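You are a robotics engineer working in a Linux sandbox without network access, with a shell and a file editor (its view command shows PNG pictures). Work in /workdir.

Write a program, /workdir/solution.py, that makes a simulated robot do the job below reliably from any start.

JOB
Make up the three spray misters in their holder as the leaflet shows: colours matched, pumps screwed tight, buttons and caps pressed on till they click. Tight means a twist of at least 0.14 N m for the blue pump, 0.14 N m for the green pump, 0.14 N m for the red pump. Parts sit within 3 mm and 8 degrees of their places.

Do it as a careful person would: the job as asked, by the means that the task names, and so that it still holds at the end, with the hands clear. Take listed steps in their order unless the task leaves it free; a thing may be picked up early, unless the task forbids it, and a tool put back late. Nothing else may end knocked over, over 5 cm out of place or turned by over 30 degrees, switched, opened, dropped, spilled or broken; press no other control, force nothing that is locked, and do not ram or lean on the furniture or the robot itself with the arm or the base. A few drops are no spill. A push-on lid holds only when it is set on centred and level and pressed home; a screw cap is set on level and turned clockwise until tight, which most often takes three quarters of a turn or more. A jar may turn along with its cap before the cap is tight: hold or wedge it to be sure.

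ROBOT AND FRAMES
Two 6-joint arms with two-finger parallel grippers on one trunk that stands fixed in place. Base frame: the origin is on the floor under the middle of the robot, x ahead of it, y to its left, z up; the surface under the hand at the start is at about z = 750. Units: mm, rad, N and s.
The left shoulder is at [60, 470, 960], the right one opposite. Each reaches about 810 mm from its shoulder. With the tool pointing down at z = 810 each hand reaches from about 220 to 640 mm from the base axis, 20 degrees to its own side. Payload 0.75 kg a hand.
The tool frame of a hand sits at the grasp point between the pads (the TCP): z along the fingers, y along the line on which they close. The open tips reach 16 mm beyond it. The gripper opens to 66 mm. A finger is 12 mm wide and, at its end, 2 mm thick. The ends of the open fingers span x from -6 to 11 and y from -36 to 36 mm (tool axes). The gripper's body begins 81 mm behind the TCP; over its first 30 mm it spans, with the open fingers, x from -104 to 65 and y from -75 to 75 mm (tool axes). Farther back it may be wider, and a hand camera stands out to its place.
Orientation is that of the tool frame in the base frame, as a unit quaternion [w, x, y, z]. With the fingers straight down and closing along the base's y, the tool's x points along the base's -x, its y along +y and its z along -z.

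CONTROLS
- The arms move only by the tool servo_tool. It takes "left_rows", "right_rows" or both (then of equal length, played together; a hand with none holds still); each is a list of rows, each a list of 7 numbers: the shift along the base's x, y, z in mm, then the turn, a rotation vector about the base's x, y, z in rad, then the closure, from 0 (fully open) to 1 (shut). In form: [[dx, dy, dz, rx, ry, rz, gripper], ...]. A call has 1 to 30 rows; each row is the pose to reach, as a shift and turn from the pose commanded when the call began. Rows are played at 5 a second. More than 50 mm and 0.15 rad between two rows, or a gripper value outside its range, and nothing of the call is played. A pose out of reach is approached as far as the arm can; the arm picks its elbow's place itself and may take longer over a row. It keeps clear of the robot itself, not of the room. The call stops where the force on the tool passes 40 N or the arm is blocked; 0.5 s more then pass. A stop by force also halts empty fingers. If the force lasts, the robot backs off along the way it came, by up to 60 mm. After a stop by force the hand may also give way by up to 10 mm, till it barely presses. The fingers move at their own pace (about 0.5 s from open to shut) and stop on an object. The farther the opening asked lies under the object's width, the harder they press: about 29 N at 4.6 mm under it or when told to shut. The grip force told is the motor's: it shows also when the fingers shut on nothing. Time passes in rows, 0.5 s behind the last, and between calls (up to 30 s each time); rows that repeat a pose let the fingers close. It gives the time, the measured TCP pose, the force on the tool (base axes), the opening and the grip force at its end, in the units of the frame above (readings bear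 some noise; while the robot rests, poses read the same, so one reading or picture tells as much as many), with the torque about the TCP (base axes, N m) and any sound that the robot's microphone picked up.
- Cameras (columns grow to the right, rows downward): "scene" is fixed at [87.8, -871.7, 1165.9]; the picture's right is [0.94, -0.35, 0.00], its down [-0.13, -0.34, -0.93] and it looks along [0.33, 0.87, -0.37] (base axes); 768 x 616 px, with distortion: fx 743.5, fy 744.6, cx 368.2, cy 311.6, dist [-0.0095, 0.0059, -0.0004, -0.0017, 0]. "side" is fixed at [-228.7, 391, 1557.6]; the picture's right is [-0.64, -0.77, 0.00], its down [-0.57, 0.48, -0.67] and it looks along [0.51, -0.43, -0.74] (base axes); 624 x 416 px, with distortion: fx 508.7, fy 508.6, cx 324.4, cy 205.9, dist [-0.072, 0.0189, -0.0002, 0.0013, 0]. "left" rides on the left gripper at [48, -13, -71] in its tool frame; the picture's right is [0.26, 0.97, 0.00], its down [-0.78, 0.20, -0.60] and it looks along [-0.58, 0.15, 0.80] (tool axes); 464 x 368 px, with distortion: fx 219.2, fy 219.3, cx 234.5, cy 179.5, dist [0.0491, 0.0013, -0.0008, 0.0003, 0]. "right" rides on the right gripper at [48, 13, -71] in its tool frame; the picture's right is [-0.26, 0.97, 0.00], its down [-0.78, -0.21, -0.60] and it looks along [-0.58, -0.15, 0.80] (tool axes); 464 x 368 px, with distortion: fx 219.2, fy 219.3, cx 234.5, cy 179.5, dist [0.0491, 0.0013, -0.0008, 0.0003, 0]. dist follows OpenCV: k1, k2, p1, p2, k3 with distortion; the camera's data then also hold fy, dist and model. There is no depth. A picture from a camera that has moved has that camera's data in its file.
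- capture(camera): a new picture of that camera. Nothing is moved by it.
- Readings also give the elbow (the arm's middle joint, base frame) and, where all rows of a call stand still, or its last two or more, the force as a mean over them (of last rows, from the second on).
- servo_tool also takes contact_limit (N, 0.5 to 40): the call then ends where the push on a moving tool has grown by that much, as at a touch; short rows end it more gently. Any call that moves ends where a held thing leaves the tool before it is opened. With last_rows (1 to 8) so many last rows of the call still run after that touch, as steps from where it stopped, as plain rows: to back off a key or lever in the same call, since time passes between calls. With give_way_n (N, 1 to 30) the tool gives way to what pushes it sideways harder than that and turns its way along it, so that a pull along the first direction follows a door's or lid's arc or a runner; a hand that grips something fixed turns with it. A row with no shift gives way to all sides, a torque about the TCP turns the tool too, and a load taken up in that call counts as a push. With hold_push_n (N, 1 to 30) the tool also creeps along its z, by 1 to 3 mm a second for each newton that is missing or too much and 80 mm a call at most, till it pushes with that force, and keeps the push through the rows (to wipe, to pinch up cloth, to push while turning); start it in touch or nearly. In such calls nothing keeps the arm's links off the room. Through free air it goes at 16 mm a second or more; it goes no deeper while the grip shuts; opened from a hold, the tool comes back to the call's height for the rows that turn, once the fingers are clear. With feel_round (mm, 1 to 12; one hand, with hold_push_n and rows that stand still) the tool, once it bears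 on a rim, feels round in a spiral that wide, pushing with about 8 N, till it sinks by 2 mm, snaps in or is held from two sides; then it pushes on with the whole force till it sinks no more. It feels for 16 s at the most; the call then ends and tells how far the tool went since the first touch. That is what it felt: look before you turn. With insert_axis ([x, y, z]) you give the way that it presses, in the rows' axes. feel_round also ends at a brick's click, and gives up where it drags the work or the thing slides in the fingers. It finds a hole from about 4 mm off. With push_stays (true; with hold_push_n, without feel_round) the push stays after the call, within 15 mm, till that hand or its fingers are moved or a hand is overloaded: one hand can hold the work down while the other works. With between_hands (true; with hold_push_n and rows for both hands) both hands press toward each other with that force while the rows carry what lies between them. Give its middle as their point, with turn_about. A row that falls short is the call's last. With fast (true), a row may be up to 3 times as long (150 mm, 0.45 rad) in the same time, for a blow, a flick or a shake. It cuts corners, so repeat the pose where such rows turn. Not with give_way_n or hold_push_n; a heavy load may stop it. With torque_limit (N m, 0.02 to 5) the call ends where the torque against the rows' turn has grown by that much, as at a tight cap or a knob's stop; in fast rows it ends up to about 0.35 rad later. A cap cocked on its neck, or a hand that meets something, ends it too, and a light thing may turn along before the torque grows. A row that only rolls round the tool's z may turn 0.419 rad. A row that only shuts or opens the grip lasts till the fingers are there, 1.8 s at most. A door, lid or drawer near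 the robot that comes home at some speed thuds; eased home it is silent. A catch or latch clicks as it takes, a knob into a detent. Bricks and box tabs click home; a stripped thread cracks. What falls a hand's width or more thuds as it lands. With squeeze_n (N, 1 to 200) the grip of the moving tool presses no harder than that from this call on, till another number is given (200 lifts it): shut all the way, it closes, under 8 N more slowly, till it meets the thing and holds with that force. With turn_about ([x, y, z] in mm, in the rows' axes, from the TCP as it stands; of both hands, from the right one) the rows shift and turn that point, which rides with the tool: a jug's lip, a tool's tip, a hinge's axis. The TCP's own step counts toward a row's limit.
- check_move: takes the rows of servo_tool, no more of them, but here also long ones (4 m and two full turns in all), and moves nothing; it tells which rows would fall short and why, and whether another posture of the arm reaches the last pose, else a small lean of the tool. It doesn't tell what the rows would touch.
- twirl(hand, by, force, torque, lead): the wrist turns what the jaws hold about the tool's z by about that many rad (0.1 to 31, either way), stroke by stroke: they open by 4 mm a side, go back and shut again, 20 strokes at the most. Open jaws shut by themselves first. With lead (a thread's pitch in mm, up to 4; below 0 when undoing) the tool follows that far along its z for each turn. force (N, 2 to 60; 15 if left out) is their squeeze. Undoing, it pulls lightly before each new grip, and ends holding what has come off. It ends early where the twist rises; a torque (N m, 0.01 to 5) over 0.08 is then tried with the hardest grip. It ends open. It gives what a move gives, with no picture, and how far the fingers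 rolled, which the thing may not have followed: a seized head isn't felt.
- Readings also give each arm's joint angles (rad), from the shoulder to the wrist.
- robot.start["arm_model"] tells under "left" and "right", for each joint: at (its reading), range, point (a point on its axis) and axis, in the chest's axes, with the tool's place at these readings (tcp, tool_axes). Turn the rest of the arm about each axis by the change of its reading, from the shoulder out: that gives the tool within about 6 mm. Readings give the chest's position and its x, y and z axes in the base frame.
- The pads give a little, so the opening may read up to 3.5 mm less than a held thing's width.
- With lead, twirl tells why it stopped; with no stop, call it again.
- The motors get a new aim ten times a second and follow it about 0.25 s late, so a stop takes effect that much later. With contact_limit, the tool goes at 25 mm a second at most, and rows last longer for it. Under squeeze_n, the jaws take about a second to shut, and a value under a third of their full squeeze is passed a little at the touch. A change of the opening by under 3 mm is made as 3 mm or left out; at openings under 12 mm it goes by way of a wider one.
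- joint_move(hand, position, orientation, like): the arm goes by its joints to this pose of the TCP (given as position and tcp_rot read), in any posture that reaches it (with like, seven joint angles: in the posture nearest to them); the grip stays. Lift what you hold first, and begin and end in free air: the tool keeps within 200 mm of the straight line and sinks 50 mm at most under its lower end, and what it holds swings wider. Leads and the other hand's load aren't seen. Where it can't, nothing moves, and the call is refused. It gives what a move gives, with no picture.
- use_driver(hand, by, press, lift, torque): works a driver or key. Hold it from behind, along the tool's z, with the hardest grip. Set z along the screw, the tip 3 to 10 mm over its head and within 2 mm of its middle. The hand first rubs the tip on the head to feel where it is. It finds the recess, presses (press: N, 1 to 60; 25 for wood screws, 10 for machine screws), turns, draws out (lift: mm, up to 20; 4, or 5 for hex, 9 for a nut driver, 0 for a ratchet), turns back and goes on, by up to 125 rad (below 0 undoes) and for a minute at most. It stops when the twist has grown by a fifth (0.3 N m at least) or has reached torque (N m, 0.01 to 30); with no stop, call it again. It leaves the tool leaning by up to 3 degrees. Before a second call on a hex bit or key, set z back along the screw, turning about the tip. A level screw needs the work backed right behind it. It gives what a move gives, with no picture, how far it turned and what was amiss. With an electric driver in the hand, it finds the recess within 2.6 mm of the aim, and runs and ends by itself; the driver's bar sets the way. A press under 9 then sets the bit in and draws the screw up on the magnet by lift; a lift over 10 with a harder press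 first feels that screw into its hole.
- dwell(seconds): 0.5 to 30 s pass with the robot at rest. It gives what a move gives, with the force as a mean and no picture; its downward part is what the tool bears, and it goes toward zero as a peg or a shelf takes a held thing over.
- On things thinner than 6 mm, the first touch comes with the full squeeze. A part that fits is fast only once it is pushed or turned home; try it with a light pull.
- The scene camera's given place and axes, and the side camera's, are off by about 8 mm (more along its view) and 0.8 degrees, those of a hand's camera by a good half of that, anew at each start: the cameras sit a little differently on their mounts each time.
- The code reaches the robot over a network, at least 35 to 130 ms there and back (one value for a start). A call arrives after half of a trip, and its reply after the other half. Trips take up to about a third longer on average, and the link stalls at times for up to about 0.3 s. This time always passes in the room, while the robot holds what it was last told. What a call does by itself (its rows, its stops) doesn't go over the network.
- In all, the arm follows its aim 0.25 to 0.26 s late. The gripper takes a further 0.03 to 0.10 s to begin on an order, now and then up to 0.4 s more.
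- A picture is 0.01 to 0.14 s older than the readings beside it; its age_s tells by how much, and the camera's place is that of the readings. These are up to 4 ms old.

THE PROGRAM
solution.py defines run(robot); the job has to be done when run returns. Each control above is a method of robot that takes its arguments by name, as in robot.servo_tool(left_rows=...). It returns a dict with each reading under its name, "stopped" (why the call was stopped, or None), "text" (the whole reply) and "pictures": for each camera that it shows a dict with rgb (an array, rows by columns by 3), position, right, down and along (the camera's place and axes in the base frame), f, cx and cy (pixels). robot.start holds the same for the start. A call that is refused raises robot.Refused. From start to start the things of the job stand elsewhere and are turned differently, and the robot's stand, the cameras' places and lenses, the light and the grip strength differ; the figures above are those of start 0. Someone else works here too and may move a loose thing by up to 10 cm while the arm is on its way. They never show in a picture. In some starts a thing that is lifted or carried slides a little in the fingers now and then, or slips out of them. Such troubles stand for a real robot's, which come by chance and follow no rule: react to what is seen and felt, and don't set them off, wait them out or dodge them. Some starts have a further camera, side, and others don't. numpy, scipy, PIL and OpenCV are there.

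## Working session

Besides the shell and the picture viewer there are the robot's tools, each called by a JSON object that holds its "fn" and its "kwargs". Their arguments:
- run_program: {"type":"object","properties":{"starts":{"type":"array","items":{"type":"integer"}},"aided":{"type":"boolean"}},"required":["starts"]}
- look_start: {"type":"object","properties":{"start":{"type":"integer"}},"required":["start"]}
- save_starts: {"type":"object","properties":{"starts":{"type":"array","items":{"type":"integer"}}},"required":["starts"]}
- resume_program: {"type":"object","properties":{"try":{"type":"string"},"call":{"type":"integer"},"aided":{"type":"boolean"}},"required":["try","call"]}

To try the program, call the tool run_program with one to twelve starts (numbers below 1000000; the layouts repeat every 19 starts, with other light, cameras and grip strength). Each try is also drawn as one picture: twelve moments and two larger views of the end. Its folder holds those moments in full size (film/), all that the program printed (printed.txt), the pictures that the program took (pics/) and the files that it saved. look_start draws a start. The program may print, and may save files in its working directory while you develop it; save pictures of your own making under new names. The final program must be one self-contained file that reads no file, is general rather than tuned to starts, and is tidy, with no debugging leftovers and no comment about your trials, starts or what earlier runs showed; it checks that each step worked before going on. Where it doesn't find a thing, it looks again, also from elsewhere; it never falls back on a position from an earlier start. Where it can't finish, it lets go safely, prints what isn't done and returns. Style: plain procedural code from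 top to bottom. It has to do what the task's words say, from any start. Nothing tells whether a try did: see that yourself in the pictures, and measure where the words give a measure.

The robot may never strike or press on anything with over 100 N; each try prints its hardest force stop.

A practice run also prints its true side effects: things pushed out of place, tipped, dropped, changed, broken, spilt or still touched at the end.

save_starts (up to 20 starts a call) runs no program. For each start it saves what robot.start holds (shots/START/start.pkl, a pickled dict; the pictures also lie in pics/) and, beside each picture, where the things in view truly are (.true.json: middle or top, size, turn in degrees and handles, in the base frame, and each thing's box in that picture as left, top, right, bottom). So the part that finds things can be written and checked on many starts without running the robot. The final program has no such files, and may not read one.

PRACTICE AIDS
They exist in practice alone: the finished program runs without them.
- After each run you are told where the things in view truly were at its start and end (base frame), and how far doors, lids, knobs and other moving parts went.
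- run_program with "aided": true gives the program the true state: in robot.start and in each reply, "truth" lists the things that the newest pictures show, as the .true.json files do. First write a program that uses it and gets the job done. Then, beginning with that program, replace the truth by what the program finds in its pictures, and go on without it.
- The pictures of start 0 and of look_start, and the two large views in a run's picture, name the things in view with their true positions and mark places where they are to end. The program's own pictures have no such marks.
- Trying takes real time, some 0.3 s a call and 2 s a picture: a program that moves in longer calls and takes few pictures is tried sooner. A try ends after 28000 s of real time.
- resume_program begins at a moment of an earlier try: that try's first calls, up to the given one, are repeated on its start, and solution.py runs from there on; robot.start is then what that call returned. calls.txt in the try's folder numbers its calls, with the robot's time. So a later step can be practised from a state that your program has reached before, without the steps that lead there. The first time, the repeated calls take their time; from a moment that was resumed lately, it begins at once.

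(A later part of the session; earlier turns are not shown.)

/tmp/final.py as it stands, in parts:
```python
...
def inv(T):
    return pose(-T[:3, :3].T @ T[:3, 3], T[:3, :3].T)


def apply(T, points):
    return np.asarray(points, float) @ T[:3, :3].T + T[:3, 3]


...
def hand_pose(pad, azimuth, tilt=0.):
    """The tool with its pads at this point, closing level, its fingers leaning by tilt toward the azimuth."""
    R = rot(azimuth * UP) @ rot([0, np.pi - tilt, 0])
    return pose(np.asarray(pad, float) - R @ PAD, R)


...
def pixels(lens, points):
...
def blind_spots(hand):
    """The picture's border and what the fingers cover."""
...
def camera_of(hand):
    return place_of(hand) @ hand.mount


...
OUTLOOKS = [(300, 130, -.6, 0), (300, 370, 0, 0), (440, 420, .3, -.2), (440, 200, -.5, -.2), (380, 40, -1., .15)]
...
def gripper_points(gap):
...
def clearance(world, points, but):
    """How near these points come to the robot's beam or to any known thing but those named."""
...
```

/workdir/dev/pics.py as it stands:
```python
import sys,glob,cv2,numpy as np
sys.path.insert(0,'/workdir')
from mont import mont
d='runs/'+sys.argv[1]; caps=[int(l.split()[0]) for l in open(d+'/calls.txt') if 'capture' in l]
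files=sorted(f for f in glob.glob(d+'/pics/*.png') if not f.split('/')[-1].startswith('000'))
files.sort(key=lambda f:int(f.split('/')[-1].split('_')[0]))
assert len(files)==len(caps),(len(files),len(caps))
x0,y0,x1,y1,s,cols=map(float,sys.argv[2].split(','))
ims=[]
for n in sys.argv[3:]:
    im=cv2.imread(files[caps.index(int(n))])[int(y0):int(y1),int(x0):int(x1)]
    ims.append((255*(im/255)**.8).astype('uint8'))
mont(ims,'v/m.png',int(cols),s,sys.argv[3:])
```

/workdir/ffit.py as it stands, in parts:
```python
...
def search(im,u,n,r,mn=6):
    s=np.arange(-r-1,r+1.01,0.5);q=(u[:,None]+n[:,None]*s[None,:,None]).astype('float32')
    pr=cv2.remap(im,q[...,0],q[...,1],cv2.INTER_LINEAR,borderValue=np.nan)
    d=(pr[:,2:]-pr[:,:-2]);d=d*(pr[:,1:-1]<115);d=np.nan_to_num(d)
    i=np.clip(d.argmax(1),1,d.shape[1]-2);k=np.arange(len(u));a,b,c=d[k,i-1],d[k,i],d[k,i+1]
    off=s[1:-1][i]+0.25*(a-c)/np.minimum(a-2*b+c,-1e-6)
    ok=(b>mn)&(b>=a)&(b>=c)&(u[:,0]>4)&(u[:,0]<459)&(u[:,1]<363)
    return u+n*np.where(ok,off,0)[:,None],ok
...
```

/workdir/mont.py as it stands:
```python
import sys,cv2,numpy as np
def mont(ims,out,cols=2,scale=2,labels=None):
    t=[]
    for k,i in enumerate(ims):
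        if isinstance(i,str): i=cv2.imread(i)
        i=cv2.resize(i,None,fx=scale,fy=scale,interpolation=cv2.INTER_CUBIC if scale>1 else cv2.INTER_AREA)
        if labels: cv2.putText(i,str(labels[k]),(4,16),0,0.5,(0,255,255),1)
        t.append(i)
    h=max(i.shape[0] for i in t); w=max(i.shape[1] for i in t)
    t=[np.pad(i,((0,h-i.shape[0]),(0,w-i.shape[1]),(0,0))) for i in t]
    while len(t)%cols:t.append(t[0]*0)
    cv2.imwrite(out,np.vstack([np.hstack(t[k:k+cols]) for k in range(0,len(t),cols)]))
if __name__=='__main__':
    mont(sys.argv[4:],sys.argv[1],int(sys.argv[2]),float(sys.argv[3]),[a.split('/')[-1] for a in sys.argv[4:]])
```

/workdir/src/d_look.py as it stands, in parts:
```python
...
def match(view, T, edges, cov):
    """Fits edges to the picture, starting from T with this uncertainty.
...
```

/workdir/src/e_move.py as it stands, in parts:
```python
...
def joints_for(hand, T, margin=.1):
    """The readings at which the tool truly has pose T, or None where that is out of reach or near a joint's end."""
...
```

```bash
cd /workdir; awk -F'[][]' '$2>=1308 && $2<=1420' runs/042_start116/log.txt | cut -c1-160 | grep -v "look\|bias" | head -70; echo; awk -F'[][]' '$2>=1099 && $2<=1106 || $2>=1124 && $2<=1133' runs/042_start116/log.txt | cut -c1-160; grep -n "SEATED tub" runs/042_start116/log.txt
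```

```text
[1308]    step [ -0.5  -1.1 -20.3] drop 1.8 went 3.3 behind 3.4 F [5.4 4.2 0.5]
[1310]    step [  1.   -0.5 -17. ] drop 3.0 went 1.5 behind 1.1 F [ 5.5  5.  -0.1]
[1311]    step [  0.8   0.5 -15.5] drop 3.0 went 0.8 behind 2.8 F [4.8 4.7 1.1]
[1312]    step [  0.1   0.5 -14.7] drop 3.0 went 1.1 behind 4.3 F [2.7 2.8 0.3]
[1313]    step [ -0.6  -0.8 -13.6] drop 2.9 went 4.5 behind 2.2 F [3.8 3.6 0.4]
[1314]    step [ 0.9 -0.7 -9.1] drop 1.8 went 1.8 behind 1.9 F [3.5 3.4 0.6]
[1315]    step [ 1.1 -0.6 -7.3] drop 1.8 went -0.0 behind 3.4 F [-0.1  0.2  0.2]
[1316]    step [ 1.  -0.  -7.3] drop 1.8 went -0.2 behind 4.9 F [-3.8 -2.6  0.6]
[1317]    step [ 1.   0.2 -7.5] drop 1.8 went 0.0 behind 6.4 F [-5.6 -3.5  0. ]
[1318]    step [ 0.4  0.3 -7.5] drop 1.8 went 0.4 behind 7.5 F [-4.8 -3.1  1.5]
[1319]    step [-0.3  0.3 -7. ] drop 1.8 went 1.8 behind 7.3 F [-5.2 -3.1  0.8]
[1320]    step [-0.4  0.1 -5.2] drop 1.2 went -0.0 behind 8.3 F [-3.6 -2.5  1.6]
[1321]    step [-0.6  0.1 -5.2] drop 1.2 went 0.2 behind 9.1 F [-0.6 -0.2  5.5]
[1322]    step [-1.3  0.1 -5. ] drop 1.0 went 0.2 behind 9.8 F [2.9 2.9 9.7]
[1322] LOWERED pumB 4.8 [2.9 2.9 9.7] [0. 0.] 0.7 2.6
[1327] SEATED pumB 0.5 5.1 ([464.0, -120.0, 892.0], -51.0, 0, [874.0, 911.0])
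[1329] SCREW right 0.0 0.7857142857142857 [  0.7   0.3 111.1] ([464.0, -120.0, 892.0], -51.0, 0, [874.0, 911.0]) [399.7 -52.1 132.3]
[1330]    step [  0.6   0.4 -19.4] drop 5.8 went 2.3 behind 2.6 F [ 0.4 -0.1  2.5]
[1331]    step [ -1.    0.5 -17.1] drop 5.1 went 6.1 behind 0.9 F [ 2.  -0.3  1.4]
[1333]    step [ -0.2   1.2 -10.8] drop 3.2 went 1.7 behind 2.0 F [ 1.5 -0.8  2.8]
[1334]    step [-0.9 -0.3 -9.1] drop 2.7 went 3.0 behind 1.4 F [0.8 1.9 1.3]
[1335]    step [ 0.1 -0.3 -6.2] drop 1.9 went 1.8 behind 1.2 F [0.9 0.6 2.1]
[1337]    step [ 0.  -0.4 -4.5] drop 1.8 went 3.0 behind 0.0 F [0.5 2.5 1.1]
[1338]    step [ 1.1 -0.4 -1.4] drop 1.4 went 1.4 behind 0.0 F [-4.1 -2.2 -0.2]
[1346] SCREW right 0.0 0.7674418604651163 [  0.8   0.3 110.2] ([463.0, -120.0, 890.0], 95.0, 0, [872.0, 909.0]) [399.7 -52.1 132.3]
[1347]    step [ -3.3   1.6 -27.8] drop 6.0 went 11.2 behind 0.0 F [4.3 2.9 2. ]
[1348]    step [  0.5   0.7 -16.7] drop 5.0 went 4.4 behind 0.0 F [2.4 1.  0. ]
[1350]    step [  0.2  -1.8 -12.3] drop 3.7 went 1.4 behind 1.8 F [1.8 2.4 0.5]
[1351]    step [ -0.6  -0.3 -11. ] drop 3.3 went 3.8 behind 0.8 F [2.  2.2 1.3]
[1352]    step [-0.   0.4 -7.2] drop 2.1 went 1.8 behind 0.8 F [3.5 2.4 1.7]
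[1354]    step [ 0.2  0.2 -5.4] drop 1.8 went 0.3 behind 2.0 F [-0.1 -0.3  1.5]
[1355]    step [-0.1  0.2 -5.1] drop 1.8 went 2.0 behind 1.6 F [1.7 0.8 1.2]
[1356]    step [-0.1  0.5 -3.2] drop 1.8 went 1.3 behind 1.8 F [1.6 1.6 1.6]
[1357]    step [-0.1  0.2 -1.9] drop 1.8 went 0.3 behind 3.1 F [-1.6 -1.1  0.7]
[1358]    step [-0.3  0.2 -1.6] drop 1.6 went 0.4 behind 4.0 F [-0.3  0.8  2. ]
[1359]    step [-0.7  0.4 -1.2] drop 1.2 went 2.1 behind 2.9 F [1.2 0.2 1.9]
[1367] SCREW right 0.0 0.8 [  0.8   0.3 108.6] ([464.0, -119.0, 889.0], -121.0, 0, [870.0, 907.0]) [399.7 -52.1 132.3]
[1368]    step [ -3.3  -0.4 -31.5] drop 6.0 went 10.3 behind 0.0 F [3.7 2.6 1.9]
[1369]    step [ -0.   -0.2 -21.1] drop 6.0 went 2.1 behind 3.0 F [ 0.3 -0.3  1.8]
[1370]    step [ -0.4   0.1 -19.1] drop 5.7 went 6.6 behind 1.3 F [2.1 0.7 1.3]
[1372]    step [  0.8  -0.1 -12.6] drop 3.8 went 2.9 behind 1.6 F [-1.5 -2.2  1. ]
[1373]    step [-0.1 -0.2 -9.7] drop 2.9 went 1.8 behind 2.3 F [ 0.2 -1.   1.8]
[1374]    step [-1.  -0.  -7.9] drop 2.4 went 3.8 behind 0.5 F [1.5 2.  2.6]
[1376]    step [ 0.1 -0.1 -4.4] drop 1.8 went 1.2 behind 0.8 F [1. 1. 2.]
[1377]    step [ 0.4 -0.2 -3.1] drop 1.8 went 2.2 behind 0.1 F [0.9 0.7 2.7]
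[1378]    step [ 0.6 -0.  -0.9] drop 0.9 went 0.3 behind 0.6 F [0.1 0.2 2.1]
[1386] SCREW right 0.0 0.8333333333333334 [  0.8   0.3 106.9] ([464.0, -119.0, 887.0], 22.0, 0, [868.0, 905.0]) [399.7 -52.1 132.3]
[1387]    step [ -1.4  -3.  -32.4] drop 6.0 went 8.4 behind 0.0 F [ 0.6 -0.2  1.8]
[1388]    step [  0.1  -0.6 -24. ] drop 6.0 went 7.3 behind 0.0 F [-2.6 -3.4  0.1]
[1389]    step [  0.9   2.8 -16.7] drop 5.0 went 3.6 behind 0.6 F [-1.4 -0.4  1.7]
[1391]    step [  0.1  -2.6 -13.2] drop 4.0 went 3.1 behind 0.9 F [0.7 0.7 2.8]
[1392]    step [ -0.4  -0.5 -10.1] drop 3.0 went 3.0 behind 0.5 F [0.  2.  2.7]
[1393]    step [ 0.5 -0.  -7.1] drop 2.1 went 2.0 behind 0.3 F [1.2 0.3 1.4]
[1395]    step [ 0.1  0.5 -5.3] drop 1.8 went 2.8 behind 0.0 F [-1.1 -0.5  1.2]
[1396]    step [-0.2  0.3 -2.5] drop 1.8 went 1.6 behind 0.0 F [0.  0.1 2.2]
[1397]    step [-0.4  0.2 -0.9] drop 0.9 went 0.3 behind 0.5 F [1.1 0.7 1.7]
[1402] TWISTS [22. 29. 38.]
[1405] SCREW right 0.29 0.7857142857142857 [  0.8   0.2 105.7] ([464.0, -119.0, 886.0], -53.0, 0, [868.0, 905.0]) [399.7 -52.1 132.3]
[1405] CHECKPOINT button0
[1405] plan but 0 right [364.4   0. ]
[1409]    step [  6.2   0.1 -50.5] drop 8.0 went 9.9 behind 0.0 F [-4.1 -0.6  1. ]
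[1410]    step [  6.1   0.6 -40.7] drop 8.0 went 7.6 behind 0.0 F [-4.  -0.5  1.5]
[1411]    step [  2.3  -0.5 -33. ] drop 8.0 went 8.3 behind 0.0 F [-3.  -1.6  1.8]
[1413]    step [  0.3  -0.  -24.6] drop 7.4 went 6.8 behind 0.0 F [-2.  -0.4  1.8]
[1414]    step [ -1.7  -0.2 -17.9] drop 5.4 went 3.0 behind 1.6 F [0.2 0.2 2.6]
[1415]    step [ -3.2  -0.3 -14.9] drop 4.5 went 5.0 behind 0.4 F [ 0.5 -0.1  3. ]
[1416]    step [-1.8 -0.7 -9.9] drop 3.0 went 3.7 behind 0.0 F [0.6 0.2 2.5]
[1417]    step [-0.2 -0.8 -6.2] drop 1.9 went 1.5 behind 0.1 F [0.  1.1 2.1]
[1419]    step [ 0.8 -0.8 -4.7] drop 1.8 went 2.6 behind 0.0 F [1.1 0.7 2.6]
[1420]    step [ 0.6 -0.5 -2.1] drop 1.8 went 2.0 behind 0.0 F [-0.9  0.5  2.2]

[1099] look r [ 465.4 -129.7  905.1] pumB:0.78 botB:0.91 rinB:0.97 hol:0.94 gap 28.3 held p=[1.  0.  9.9] ax=[ 0.2 -0. ]
[1099]    bias pumB [ 0.7 -0.1 -0.6] 1 0
[1100]    step [ -0.3  -0.3 -17.4] drop 3.0 went 2.6 behind 0.0 F [4.8 6.  0.2]
[1101]    step [  0.   -0.2 -14.8] drop 3.0 went -0.0 behind 2.5 F [-2.8 -1.6 -1.4]
[1102]    step [  0.8   0.2 -14.8] drop 3.0 went -0.0 behind 5.1 F [ 0.1  1.  -0.3]
[1103]    step [  0.7   0.2 -14.8] drop 3.0 went 0.1 behind 7.5 F [-1.7 -1.2  0.2]
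[1104]    step [ -0.4   0.1 -14.7] drop 3.0 went -0.0 behind 10.1 F [-5.  -4.5  1.8]
[1105]    step [ -1.7   0.1 -14.7] drop 3.0 went 0.7 behind 12.0 F [-5.  -3.1  4.9]
[1106]    step [ -0.7   0.3 -14.1] drop 3.0 went 0.2 behind 14.3 F [-2.8 -1.5  9.1]
[1106] LOWERED pumB 13.9 [-2.8 -1.5  9.1] [0.9 0. ] 0.3 0.9
[1124] look r [ 463.9 -131.5  905.5] pumB:0.78 botB:0.94 rinB:1.00 hol:0.92 gap 28.3 held p=[1.  0.  9.9] ax=[ 0.2 -0. ]
[1124]    bias pumB [-0.4 -0.5 -0.3] 1 0
[1125]    step [  0.4   0.1 -17.7] drop 3.0 went 0.6 behind 1.9 F [5.3 3.2 0.7]
[1126]    step [ -0.5  -0.2 -17.1] drop 3.0 went -0.1 behind 4.5 F [ 0.8 -0.2 -1. ]
[1127]    step [  0.8  -1.  -17.2] drop 3.0 went 0.0 behind 7.0 F [-0.9 -1.7  0. ]
[1128]    step [  0.5  -0.9 -17.2] drop 3.0 went 0.5 behind 9.1 F [-5.4 -2.9  2.2]
[1129]    step [  0.4   0.3 -16.7] drop 3.0 went 1.0 behind 10.6 F [-5.8 -4.5  2. ]
[1130]    step [ -0.1   0.4 -15.7] drop 3.0 went 0.3 behind 12.8 F [-3.2 -1.3  5. ]
[1131]    step [ -1.    0.3 -15.3] drop 3.0 went 0.3 behind 15.1 F [-1.3 -1.8  6.5]
[1132]    step [ -2.3   0.2 -15.1] drop 3.0 went 1.1 behind 16.6 F [-5.2 -5.   7.4]
[1133]    step [ -0.9   0.3 -14. ] drop 3.0 went 0.2 behind 19.0 F [-1.4 -0.8 10.6]
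[1133] LOWERED pumB 13.8 [-1.4 -0.8 10.6] [-0.9  0. ] 0.0 1.6
621:[657] SEATED tub 0.0 1.2 ([326.0, 26.0, 827.0], -52.0, 0, [770.0, 885.0])
675:[716] SEATED tub 0.0 1.1 ([394.0, -47.0, 827.0], -65.0, 0, [770.0, 885.0])
730:[776] SEATED tub 0.0 0.1 ([465.0, -119.0, 827.0], -54.0, 0, [770.0, 885.0])
```

```bash
cd /workdir; python - <<'EOF'
import re,glob,collections,numpy as np
C=collections.defaultdict(list)
for f in sorted(glob.glob('runs/03[78]_start*/log.txt')+glob.glob('runs/042_start*/log.txt')):
    n=0;k=None
    for l in open(f):
        m=re.match(r'\[(\d+)\] plan (\w{3})',l)
        if m:
            if k: C[k].append((n,f[5:17]))
            k=m[2];n=0
        if 'LOWERED' in l: n+=1
    if k: C[k].append((n,f[5:17]))
for k,v in C.items():
    print(k,sorted(collections.Counter(n for n,_ in v).items()),[x for x in v if x[0]>=5])
EOF
cat src/a_geo.py | sed -n 1,20p; grep -n "DRUMS" -A12 src/c_vis.py | sed -n 1,40p
```

```text
bot [(0, 2), (1, 119), (2, 5), (3, 1), (4, 1), (8, 3)] [(8, '038_start109'), (8, '038_start109'), (8, '038_start109')]
rin [(0, 3), (1, 105), (2, 11), (3, 1), (4, 6), (5, 1)] [(5, '037_start93/')]
tub [(1, 95), (2, 1)] []
pum [(0, 3), (1, 80), (2, 11), (3, 2), (5, 2), (7, 1), (8, 1)] [(5, '037_start85/'), (7, '037_start89/'), (8, '042_start116'), (5, '042_start129')]
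but [(0, 1), (1, 89), (2, 5), (3, 1), (4, 2), (6, 2), (8, 2)] [(6, '042_start118'), (6, '042_start118'), (8, '042_start118'), (8, '042_start118')]
cap [(0, 2), (1, 84), (2, 6), (3, 1), (4, 1), (6, 1)] [(6, '038_start108')]
"""Makes up three spray misters in their holder, guided by the two hand cameras.

Units are mm, rad and N; a pose is a 4 x 4 matrix. Every part is drawn about its upright z axis from its foot.
"""
import re
from types import SimpleNamespace as Record

import cv2
import numpy as np
from scipy.ndimage import map_coordinates
from scipy.spatial.transform import Rotation

RED, GREEN, BLUE, GREY, EITHER = range(5)
COLOURS = {RED: 'red', GREEN: 'green', BLUE: 'blue'}
UP = np.array([0., 0., 1.])
TABLE, TRAY = 750., 753.8
# The beam that the arms stand on.
BEAM_FRONT, BEAM_TOP = 176., 826.

HOLDER_SIZE, POCKET_SIZE, LABEL_SIZE = (310., 100., 34.), (51.2, 41.4), (72., 20.)
67:    drums, white = DRUMS.get(kind), EITHER if lifted else GREY
68-    if kind == 'holder':
69-        edges = holder_outline(eye)
70-    elif kind == 'bottle':
71-        edges = drum_outline(eye, drums[0], GREY, foot=0, top=.3, sides=0) + (sleeve_outline(eye, colour) if colour in COLOURS else [])
72-    elif kind == 'ring':
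73-        angles, near, _ = round_about(eye, BORE[kind], 24)
74-        edges = drum_outline(eye, drums[0], colour, 32) \
75-            + [arc(BORE[kind], drums[0][2], angles[near], -1, colour), arc(BORE[kind], 2.4, angles[~near], -1, colour)]
76-    elif kind == 'tube':
77-        edges = drum_outline(eye, drums[0], white, foot=0, top=0, sides=.3 * lifted) + drum_outline(eye, drums[1], white, foot=0, top=0, sides=.5) \
78-            + [arc(drums[2][0], drums[2][2], round_about(eye, 0, 24)[0], 1, white if eye[2] > 300 else EITHER, .5)]
79-    elif kind == 'pump':
--
102:    return [(radius - chamfer / 2, foot, top - chamfer / 2) for radius, foot, top, chamfer in DRUMS[kind]]
103-
104-
105-def hidden(solid, eye, points, grow):
106-    size, z0, z1 = solid
107-    ray = points - eye
108-    ray[np.abs(ray) < 1e-9] = 1e-9
109-    slabs = [(2, z0, z1)] + ([] if np.isscalar(size) else [(k, -size[k], size[k]) for k in (0, 1)])
110-    spans = [np.sort([(low - grow - eye[k]) / ray[:, k], (high + grow - eye[k]) / ray[:, k]], 0) for k, low, high in slabs]
111-    if np.isscalar(size):
112-        a, b = ray[:, 0] ** 2 + ray[:, 1] ** 2, ray[:, :2] @ eye[:2]
113-        root = np.sqrt(np.maximum(b * b - a * (eye[:2] @ eye[:2] - (size + grow) ** 2), 0))
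114-        spans.append([(-b - root) / a, (-b + root) / a])
```

```bash
cd /workdir; grep capture runs/042_start124/calls.txt | head -22 | awk '{print $1}' | tr '\n' ' '; python dev/pics.py 042_start124 0,0,464,368,1,3 $(grep capture runs/042_start124/calls.txt | sed -n '6,10p;16p' | awk '{print $1}')
```

```text
3 5 7 9 11 14 16 18 20 22 27 29 31 33 35 38 40 42 44 46 48 52 
```

View /workdir/v/m.png

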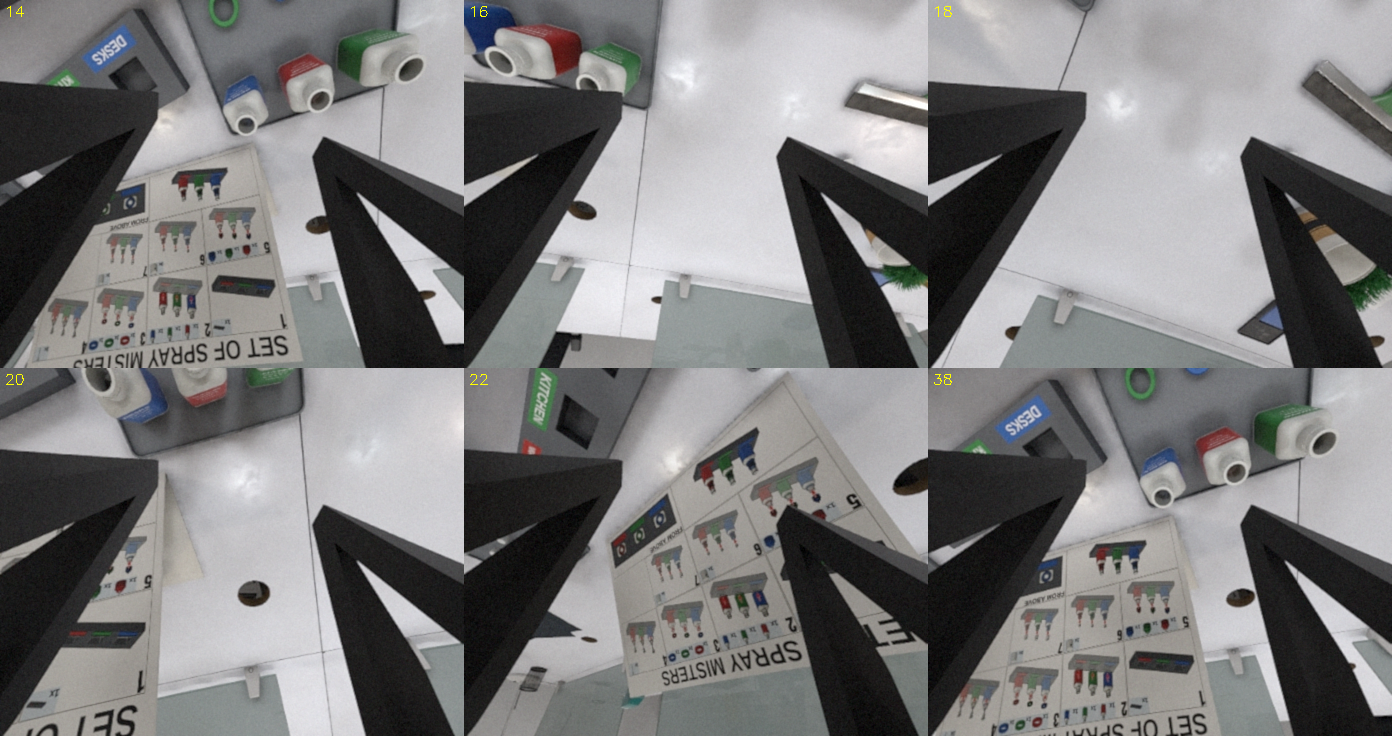

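```bash
cd /workdir; python - <<'EOF'
import re,glob,collections,json,numpy as np
rows={}
for f in sorted(glob.glob('runs/03[0-8]_start*/log.txt')+glob.glob('runs/042_start*/log.txt')):
    s=int(re.search(r'start(\d+)',f)[1]); L=[l for l in open(f) if 'FOUND' in l]
    if not L: continue
    l=L[-1]
    rows.setdefault(s%19,[]).append((s,len(L),re.findall(r'rin\w\[(.*?)\](\d+)',l),re.findall(r'pum\w\[(.*?)\](\d+)',l)))
for k in sorted(rows):
    for r in rows[k]: print(k,r[0],r[1],' '.join(f'{a}:{b}' for a,b in r[2]),'|',' '.join(f'{a}:{b}' for a,b in r[3]))
EOF
grep -n "def hand_pose" -A8 src/*.py; grep -n "def fit_mount" -A28 src/c_vis.py; cat dev/off.py | head -30; ls dev
```

```text
0 57 2 325,235:4 330,306:4 334,377:4 | 386,-365:8 385,-294:6 387,-437:4
0 114 2 321,239:4 325,310:4 328,381:4 | 388,-361:8 386,-290:6 389,-433:4
1 58 2 369,280:6 362,350:6 355,421:4 | 440,-324:8 437,-396:8 442,-252:9
1 77 2 367,280:6 360,350:8 353,421:4 | 440,-322:8 438,-394:8 443,-250:8
1 115 2 370,278:6 363,348:8 356,419:4 | 439,-324:8 437,-396:8 442,-253:6
2 59 2 385,359:8 378,217:6 382,288:8 | 438,-368:8 434,-440:8 442,-296:6
2 116 2 388,359:8 381,216:6 385,287:6 | 438,-370:8 434,-442:8 443,-298:10
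3 60 2 466,321:8 471,250:6 476,179:4 | 549,-388:8 544,-460:6 555,-317:2
3 79 2 467,319:8 476,177:6 472,248:6 | 546,-391:8 552,-320:6 541,-462:6
3 98 2 466,320:8 471,249:6 475,179:4 | 548,-390:8 554,-319:4 543,-462:6
3 117 2 464,323:8 469,252:8 473,181:3 | 548,-387:8 554,-316:4 543,-459:6
4 61 2 351,328:4 357,187:6 354,257:4 | 437,-330:8 433,-402:8 441,-259:8
4 118 2 355,327:4 361,185:6 358,256:6 | 437,-332:8 433,-404:8 442,-261:8
5 100 2 326,329:4 323,187:6 325,258:6 | 380,-370:8 384,-442:6 388,-514:4
6 63 2 377,338:8 373,197:6 375,267:6 | 441,-350:8 436,-421:6 431,-493:6
6 101 2 381,336:8 375,194:6 378,265:6 | 438,-352:8 433,-424:7 427,-495:6
7 64 2 440,269:8 432,126:6 436,197:6 | 479,-391:8 474,-462:6 469,-534:6
7 102 2 437,273:6 429,131:6 433,201:6 | 478,-386:8 474,-458:6 469,-530:6
8 84 2 457,304:8 454,375:8 451,445:6 | 549,-260:6 555,-331:8 542,-190:8
8 103 2 452,307:8 449,378:8 445,449:6 | 551,-326:6 544,-255:6 538,-185:9
8 122 2 455,302:8 452,374:8 449,445:6 | 549,-332:6 544,-261:7 537,-190:8
9 66 2 321,270:4 313,412:3 317,341:2 | 379,-297:6 383,-369:8 375,-226:6
9 85 2 317,271:4 309,412:2 313,341:2 | 379,-296:6 383,-367:8 374,-225:6
9 104 2 316,271:4 307,413:4 312,342:3 | 380,-295:6 384,-366:8 375,-224:6
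10 86 2 260,110:2 | 342,-501:4 340,-573:4 343,-429:4
10 124 3 260,110:2 | 344,-501:8 342,-574:8 345,-429:8
11 68 2 320,313:4 318,171:6 319,242:4 | 402,-369:8 394,-441:4 385,-512:4
11 125 2 320,314:4 318,171:6 319,242:6 | 401,-369:8 393,-440:4 385,-511:4
12 88 2 420,370:8 425,227:6 422,298:8 | 480,-336:8 471,-407:8 489,-265:9
12 107 2 422,368:8 426,226:7 424,297:8 | 481,-338:8 472,-409:8 490,-267:8
12 126 2 418,372:8 423,230:6 420,301:8 | 481,-334:8 473,-405:8 490,-263:7
13 70 2 445,341:8 449,483:6 446,412:6 | 473,-313:8 471,-171:12 472,-242:8
13 89 2 435,491:6 434,349:7 434,420:6 | 472,-233:8 474,-305:8 470,-162:12
13 108 2 441,487:6 438,345:7 439,416:6 | 474,-310:8 471,-167:12 473,-238:7
13 127 2 438,345:8 440,487:6 439,416:6 | 473,-309:8 470,-166:12 471,-237:6
14 90 2 345,269:6 346,126:6 346,198:6 | 435,-459:6 426,-388:7 444,-531:3
14 109 2 345,271:6 346,128:6 345,199:6 | 434,-457:6 425,-386:7 443,-530:3
15 72 2 371,320:8 366,461:4 369,390:4 | 439,-238:8 440,-309:8 438,-166:8
15 91 2 371,322:7 364,464:4 368,392:4 | 443,-236:8 444,-307:8 441,-164:6
15 110 2 374,319:6 369,461:4 371,390:4 | 441,-239:9 442,-310:10 439,-168:10
15 129 2 370,321:4 364,463:4 367,392:4 | 440,-236:8 442,-308:8 439,-165:7
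16 92 2 310,195:2 315,336:2 | 387,-398:8 378,-327:8 396,-470:6
16 111 2 310,193:2 316,334:2 313,263:2 | 386,-400:8 377,-328:8 395,-472:6
17 93 2 320,449:4 310,307:3 315,378:3 | 383,-319:6 387,-248:6 378,-390:5
17 131 2 311,307:4 322,448:4 317,377:3 | 383,-320:6 387,-249:6 377,-392:5
18 75 2 327,269:4 330,339:4 333,411:4 | 385,-307:8 383,-382:8 387,-236:6
18 94 2 323,269:4 326,340:4 329,411:4 | 383,-306:8 381,-378:8 385,-235:6
18 113 2 321,271:4 323,342:4 325,413:4 | 385,-303:8 384,-375:8 386,-232:4
src/a_geo.py:104:def hand_pose(pad, azimuth, tilt=0.):
src/a_geo.py-105-    """The tool with its pads at this point, closing level, its fingers leaning by tilt toward the azimuth."""
src/a_geo.py-106-    R = rot(azimuth * UP) @ rot([0, np.pi - tilt, 0])
src/a_geo.py-107-    return pose(np.asarray(pad, float) - R @ PAD, R)
src/a_geo.py-108-
src/a_geo.py-109-
198:def fit_mount(hand, pictures):
199-    """Finds where the camera sits on the hand, from the open fingers against the brightest of these pictures."""
200-    grey = np.percentile([rgb.mean(2) for rgb in pictures], 85, axis=0).astype(np.float32)
201-    image = cv2.merge([cv2.GaussianBlur(grey, (0, 0), .8)] * 4)
202-    edges = []
203-    for side in -1, 1:
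204-        a, b = (TIP_A + [0, OPEN / 2, 0]) * [1, side, 1], (TIP_B + [0, OPEN / 2, 0]) * [1, side, 1]
205-        edges += [segment(a, a + 40 * EDGE_A * [1, side, 1], [0, -side, 0], GREY, 2.5, trim=2.), segment(a, b, -UP, GREY, 2.5, trim=2.5),
206-                  segment(b, b + 62 * EDGE_B * [1, side, 1], [0, side, 0], GREY, 3., trim=3.)]
207-    edges = np.vstack(edges)
208-    normal = in_picture(hand.lens, inv(hand.mount), edges)[1]
209-    shifts = np.mgrid[-9:9.1:.75, -9:9.1:.75, -16:16.1:1.].reshape(3, -1).T
210-    at = pixels(hand.lens, apply(inv(hand.mount), edges[:, :3]) - shifts[:, None])
211-    soft = cv2.GaussianBlur(np.log(np.clip(grey, 30, 160)), (0, 0), 2)
212-    mount = hand.mount @ pose(shifts[(sample(soft, at - normal) - sample(soft, at + normal)).sum(1).argmax()])
213-    prior = np.diag(1 / np.r_[[4.] * 3, [.005] * 3] ** 2)
214-    for reach in 5, 4, 3, 2, 2, 2:
215-        at, normal, gain = in_picture(hand.lens, inv(mount), edges)
216-        miss, clear = find_edges(image, at, normal, edges[:, 9], reach)
217-        gain = gain @ mount[:3, :3].T
218-        J = -np.c_[gain, np.cross(edges[:, :3] - mount[:3, 3], gain)]
219-        weight = clear * (at[:, 1] < len(grey) - 5) / (1 + (5 * miss / reach) ** 2) / .5 ** 2
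220-        mount = nudged(mount, np.linalg.solve(J.T * weight @ J + prior, J.T * weight @ miss + prior @ between(mount, hand.mount)))
221-    hand.mount = mount
222-
223-
import pickle,sys,glob
src=''.join(open(f).read() for f in sorted(glob.glob('/workdir/src/[a-z]_*.py')))+open('/workdir/dev/common.py').read()
exec(src)
class Fake:
    Refused=Exception
    def __init__(s,i): s.start=pickle.load(open(f'/workdir/shots/{i}/start.pkl','rb'))
beam.py
common.py
draw.py
ed.py
feas.py
full.py
haulstats.py
heldstats.py
m1.py
m2.py
m20.py
m21.py
m22.py
m23.py
m3.py
m4.py
maps.py
off.py
pics.py
replay.py
shades.py
simall.sh
simback.py
simboth.py
stats.py
t_bias.py
t_cal.py
t_cal2.py
t_drag.py
t_lay.py
t_map.py
t_off.py
t_squash.py
```

```bash
cd /workdir; cat > /tmp/cov.py <<'EOF'
exec(open('/workdir/dev/off.py').read())
w,_=pickle.load(open('runs/042_start124/ck_survey.pkl','rb'))
rings=np.array([(260,110),(260,181),(260,252),(310,195),(313,263),(316,334),(309,412),(320,449),(346,126),(318,171)],float)
pumps=np.array([(344,-501),(342,-574),(345,-429),(250,-448),(247,-573),(293,-490)],float)
for hand,P in zip(w.hands,(rings,pumps)):
    side=np.sign(hand.shoulder[1]); hand.gap=66
    for o in OUTLOOKS+[(290,250,-.4,-.2),(280,230,-.5,-.25),(300,250,-.4,-.3),(270,250,-.5,-.1),(260,240,-.6,0),(260,240,-.3,-.15),(300,260,-.2,-.25)]:
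        T=hand_pose([o[0],side*o[1],1020],side*o[2],o[3]); q=joints_for(hand,T,.1)
        if q is None: print(o,'no'); continue
        hand.q=q; b=blind_spots(hand)
        px=pixels(hand.lens,apply(inv(camera_of(hand)),np.c_[P,np.full(len(P),760)]))
        ok=[(18<u<446 and 18<v<350 and not b[int(v),int(u)]) for u,v in px]
        print(hand.name,o,''.join('X' if k else '.' for k in ok),q.round(2), round(clearance(w,apply(T,gripper_points(66)),[])))
print(hand.range.T)
EOF
OMP_NUM_THREADS=1 python /tmp/cov.py
```

```text
left (300, 130, -0.6, 0) ...X....XX [0.9 0.2 1.4 0.  1.5 0.4] 50
left (300, 370, 0, 0) ....XXXXX. [ 0.4 -0.3  2.   0.   1.5  0.4] 50
left (440, 420, 0.3, -0.2) .......... [0.1 0.2 1.4 0.1 1.7 0.4] 50
left (440, 200, -0.5, -0.2) ........X. [0.6 0.6 0.9 0.  1.9 0.1] 50
left (380, 40, -1.0, 0.15) .......... [ 0.9  0.6  0.9  0.   1.6 -0.1] 50
left (290, 250, -0.4, -0.2) XXXXXXXXXX [ 0.7 -0.   1.7  0.1  1.7  0.3] 50
left (280, 230, -0.5, -0.25) .XXXXXXXXX [0.8 0.  1.6 0.1 1.7 0.3] 50
left (300, 250, -0.4, -0.3) .XXXXXXXXX [0.7 0.1 1.6 0.1 1.8 0.3] 50
left (270, 250, -0.5, -0.1) XXXXXXXXXX [ 0.8 -0.1  1.8  0.   1.6  0.3] 50
left (260, 240, -0.6, 0) XXXXXXXXXX [ 0.8 -0.2  1.9  0.   1.5  0.3] 50
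left (260, 240, -0.3, -0.15) XXXXXXXXXX [ 0.8 -0.1  1.8  0.1  1.6  0.5] 50
left (300, 260, -0.2, -0.25) XXXXXXXX.X [0.6 0.  1.7 0.1 1.7 0.5] 50
right (300, 130, -0.6, 0) ...... [0.9 0.2 1.4 0.1 1.5 0.4] 50
right (300, 370, 0, 0) XXXXXX [ 0.4 -0.3  2.   0.1  1.4  0.4] 50
right (440, 420, 0.3, -0.2) XXX.XX [0.1 0.2 1.4 0.1 1.7 0.4] 50
right (440, 200, -0.5, -0.2) ...... [0.6 0.6 0.9 0.1 1.9 0.1] 50
right (380, 40, -1.0, 0.15) ...... [ 0.9  0.6  0.9  0.1  1.6 -0.1] 50
right (290, 250, -0.4, -0.2) XXXX.X [ 0.7 -0.   1.7  0.1  1.6  0.3] 50
right (280, 230, -0.5, -0.25) X.XX.X [0.8 0.  1.7 0.1 1.7 0.3] 50
right (300, 250, -0.4, -0.3) XXXXXX [0.7 0.1 1.6 0.1 1.7 0.3] 50
right (270, 250, -0.5, -0.1) X.XX.X [ 0.8 -0.1  1.8  0.1  1.5  0.3] 50
right (260, 240, -0.6, 0) ..X... [ 0.8 -0.2  1.9  0.1  1.4  0.2] 50
right (260, 240, -0.3, -0.15) XXXX.X [ 0.8 -0.1  1.8  0.1  1.5  0.5] 50
right (300, 260, -0.2, -0.25) XXXXXX [0.6 0.  1.7 0.2 1.6 0.4] 50
[[-3.1 -1.8  0.4 -3.1 -1.8 -3.1]
 [ 3.1  1.2  3.1  3.1  2.2  3.1]]
```

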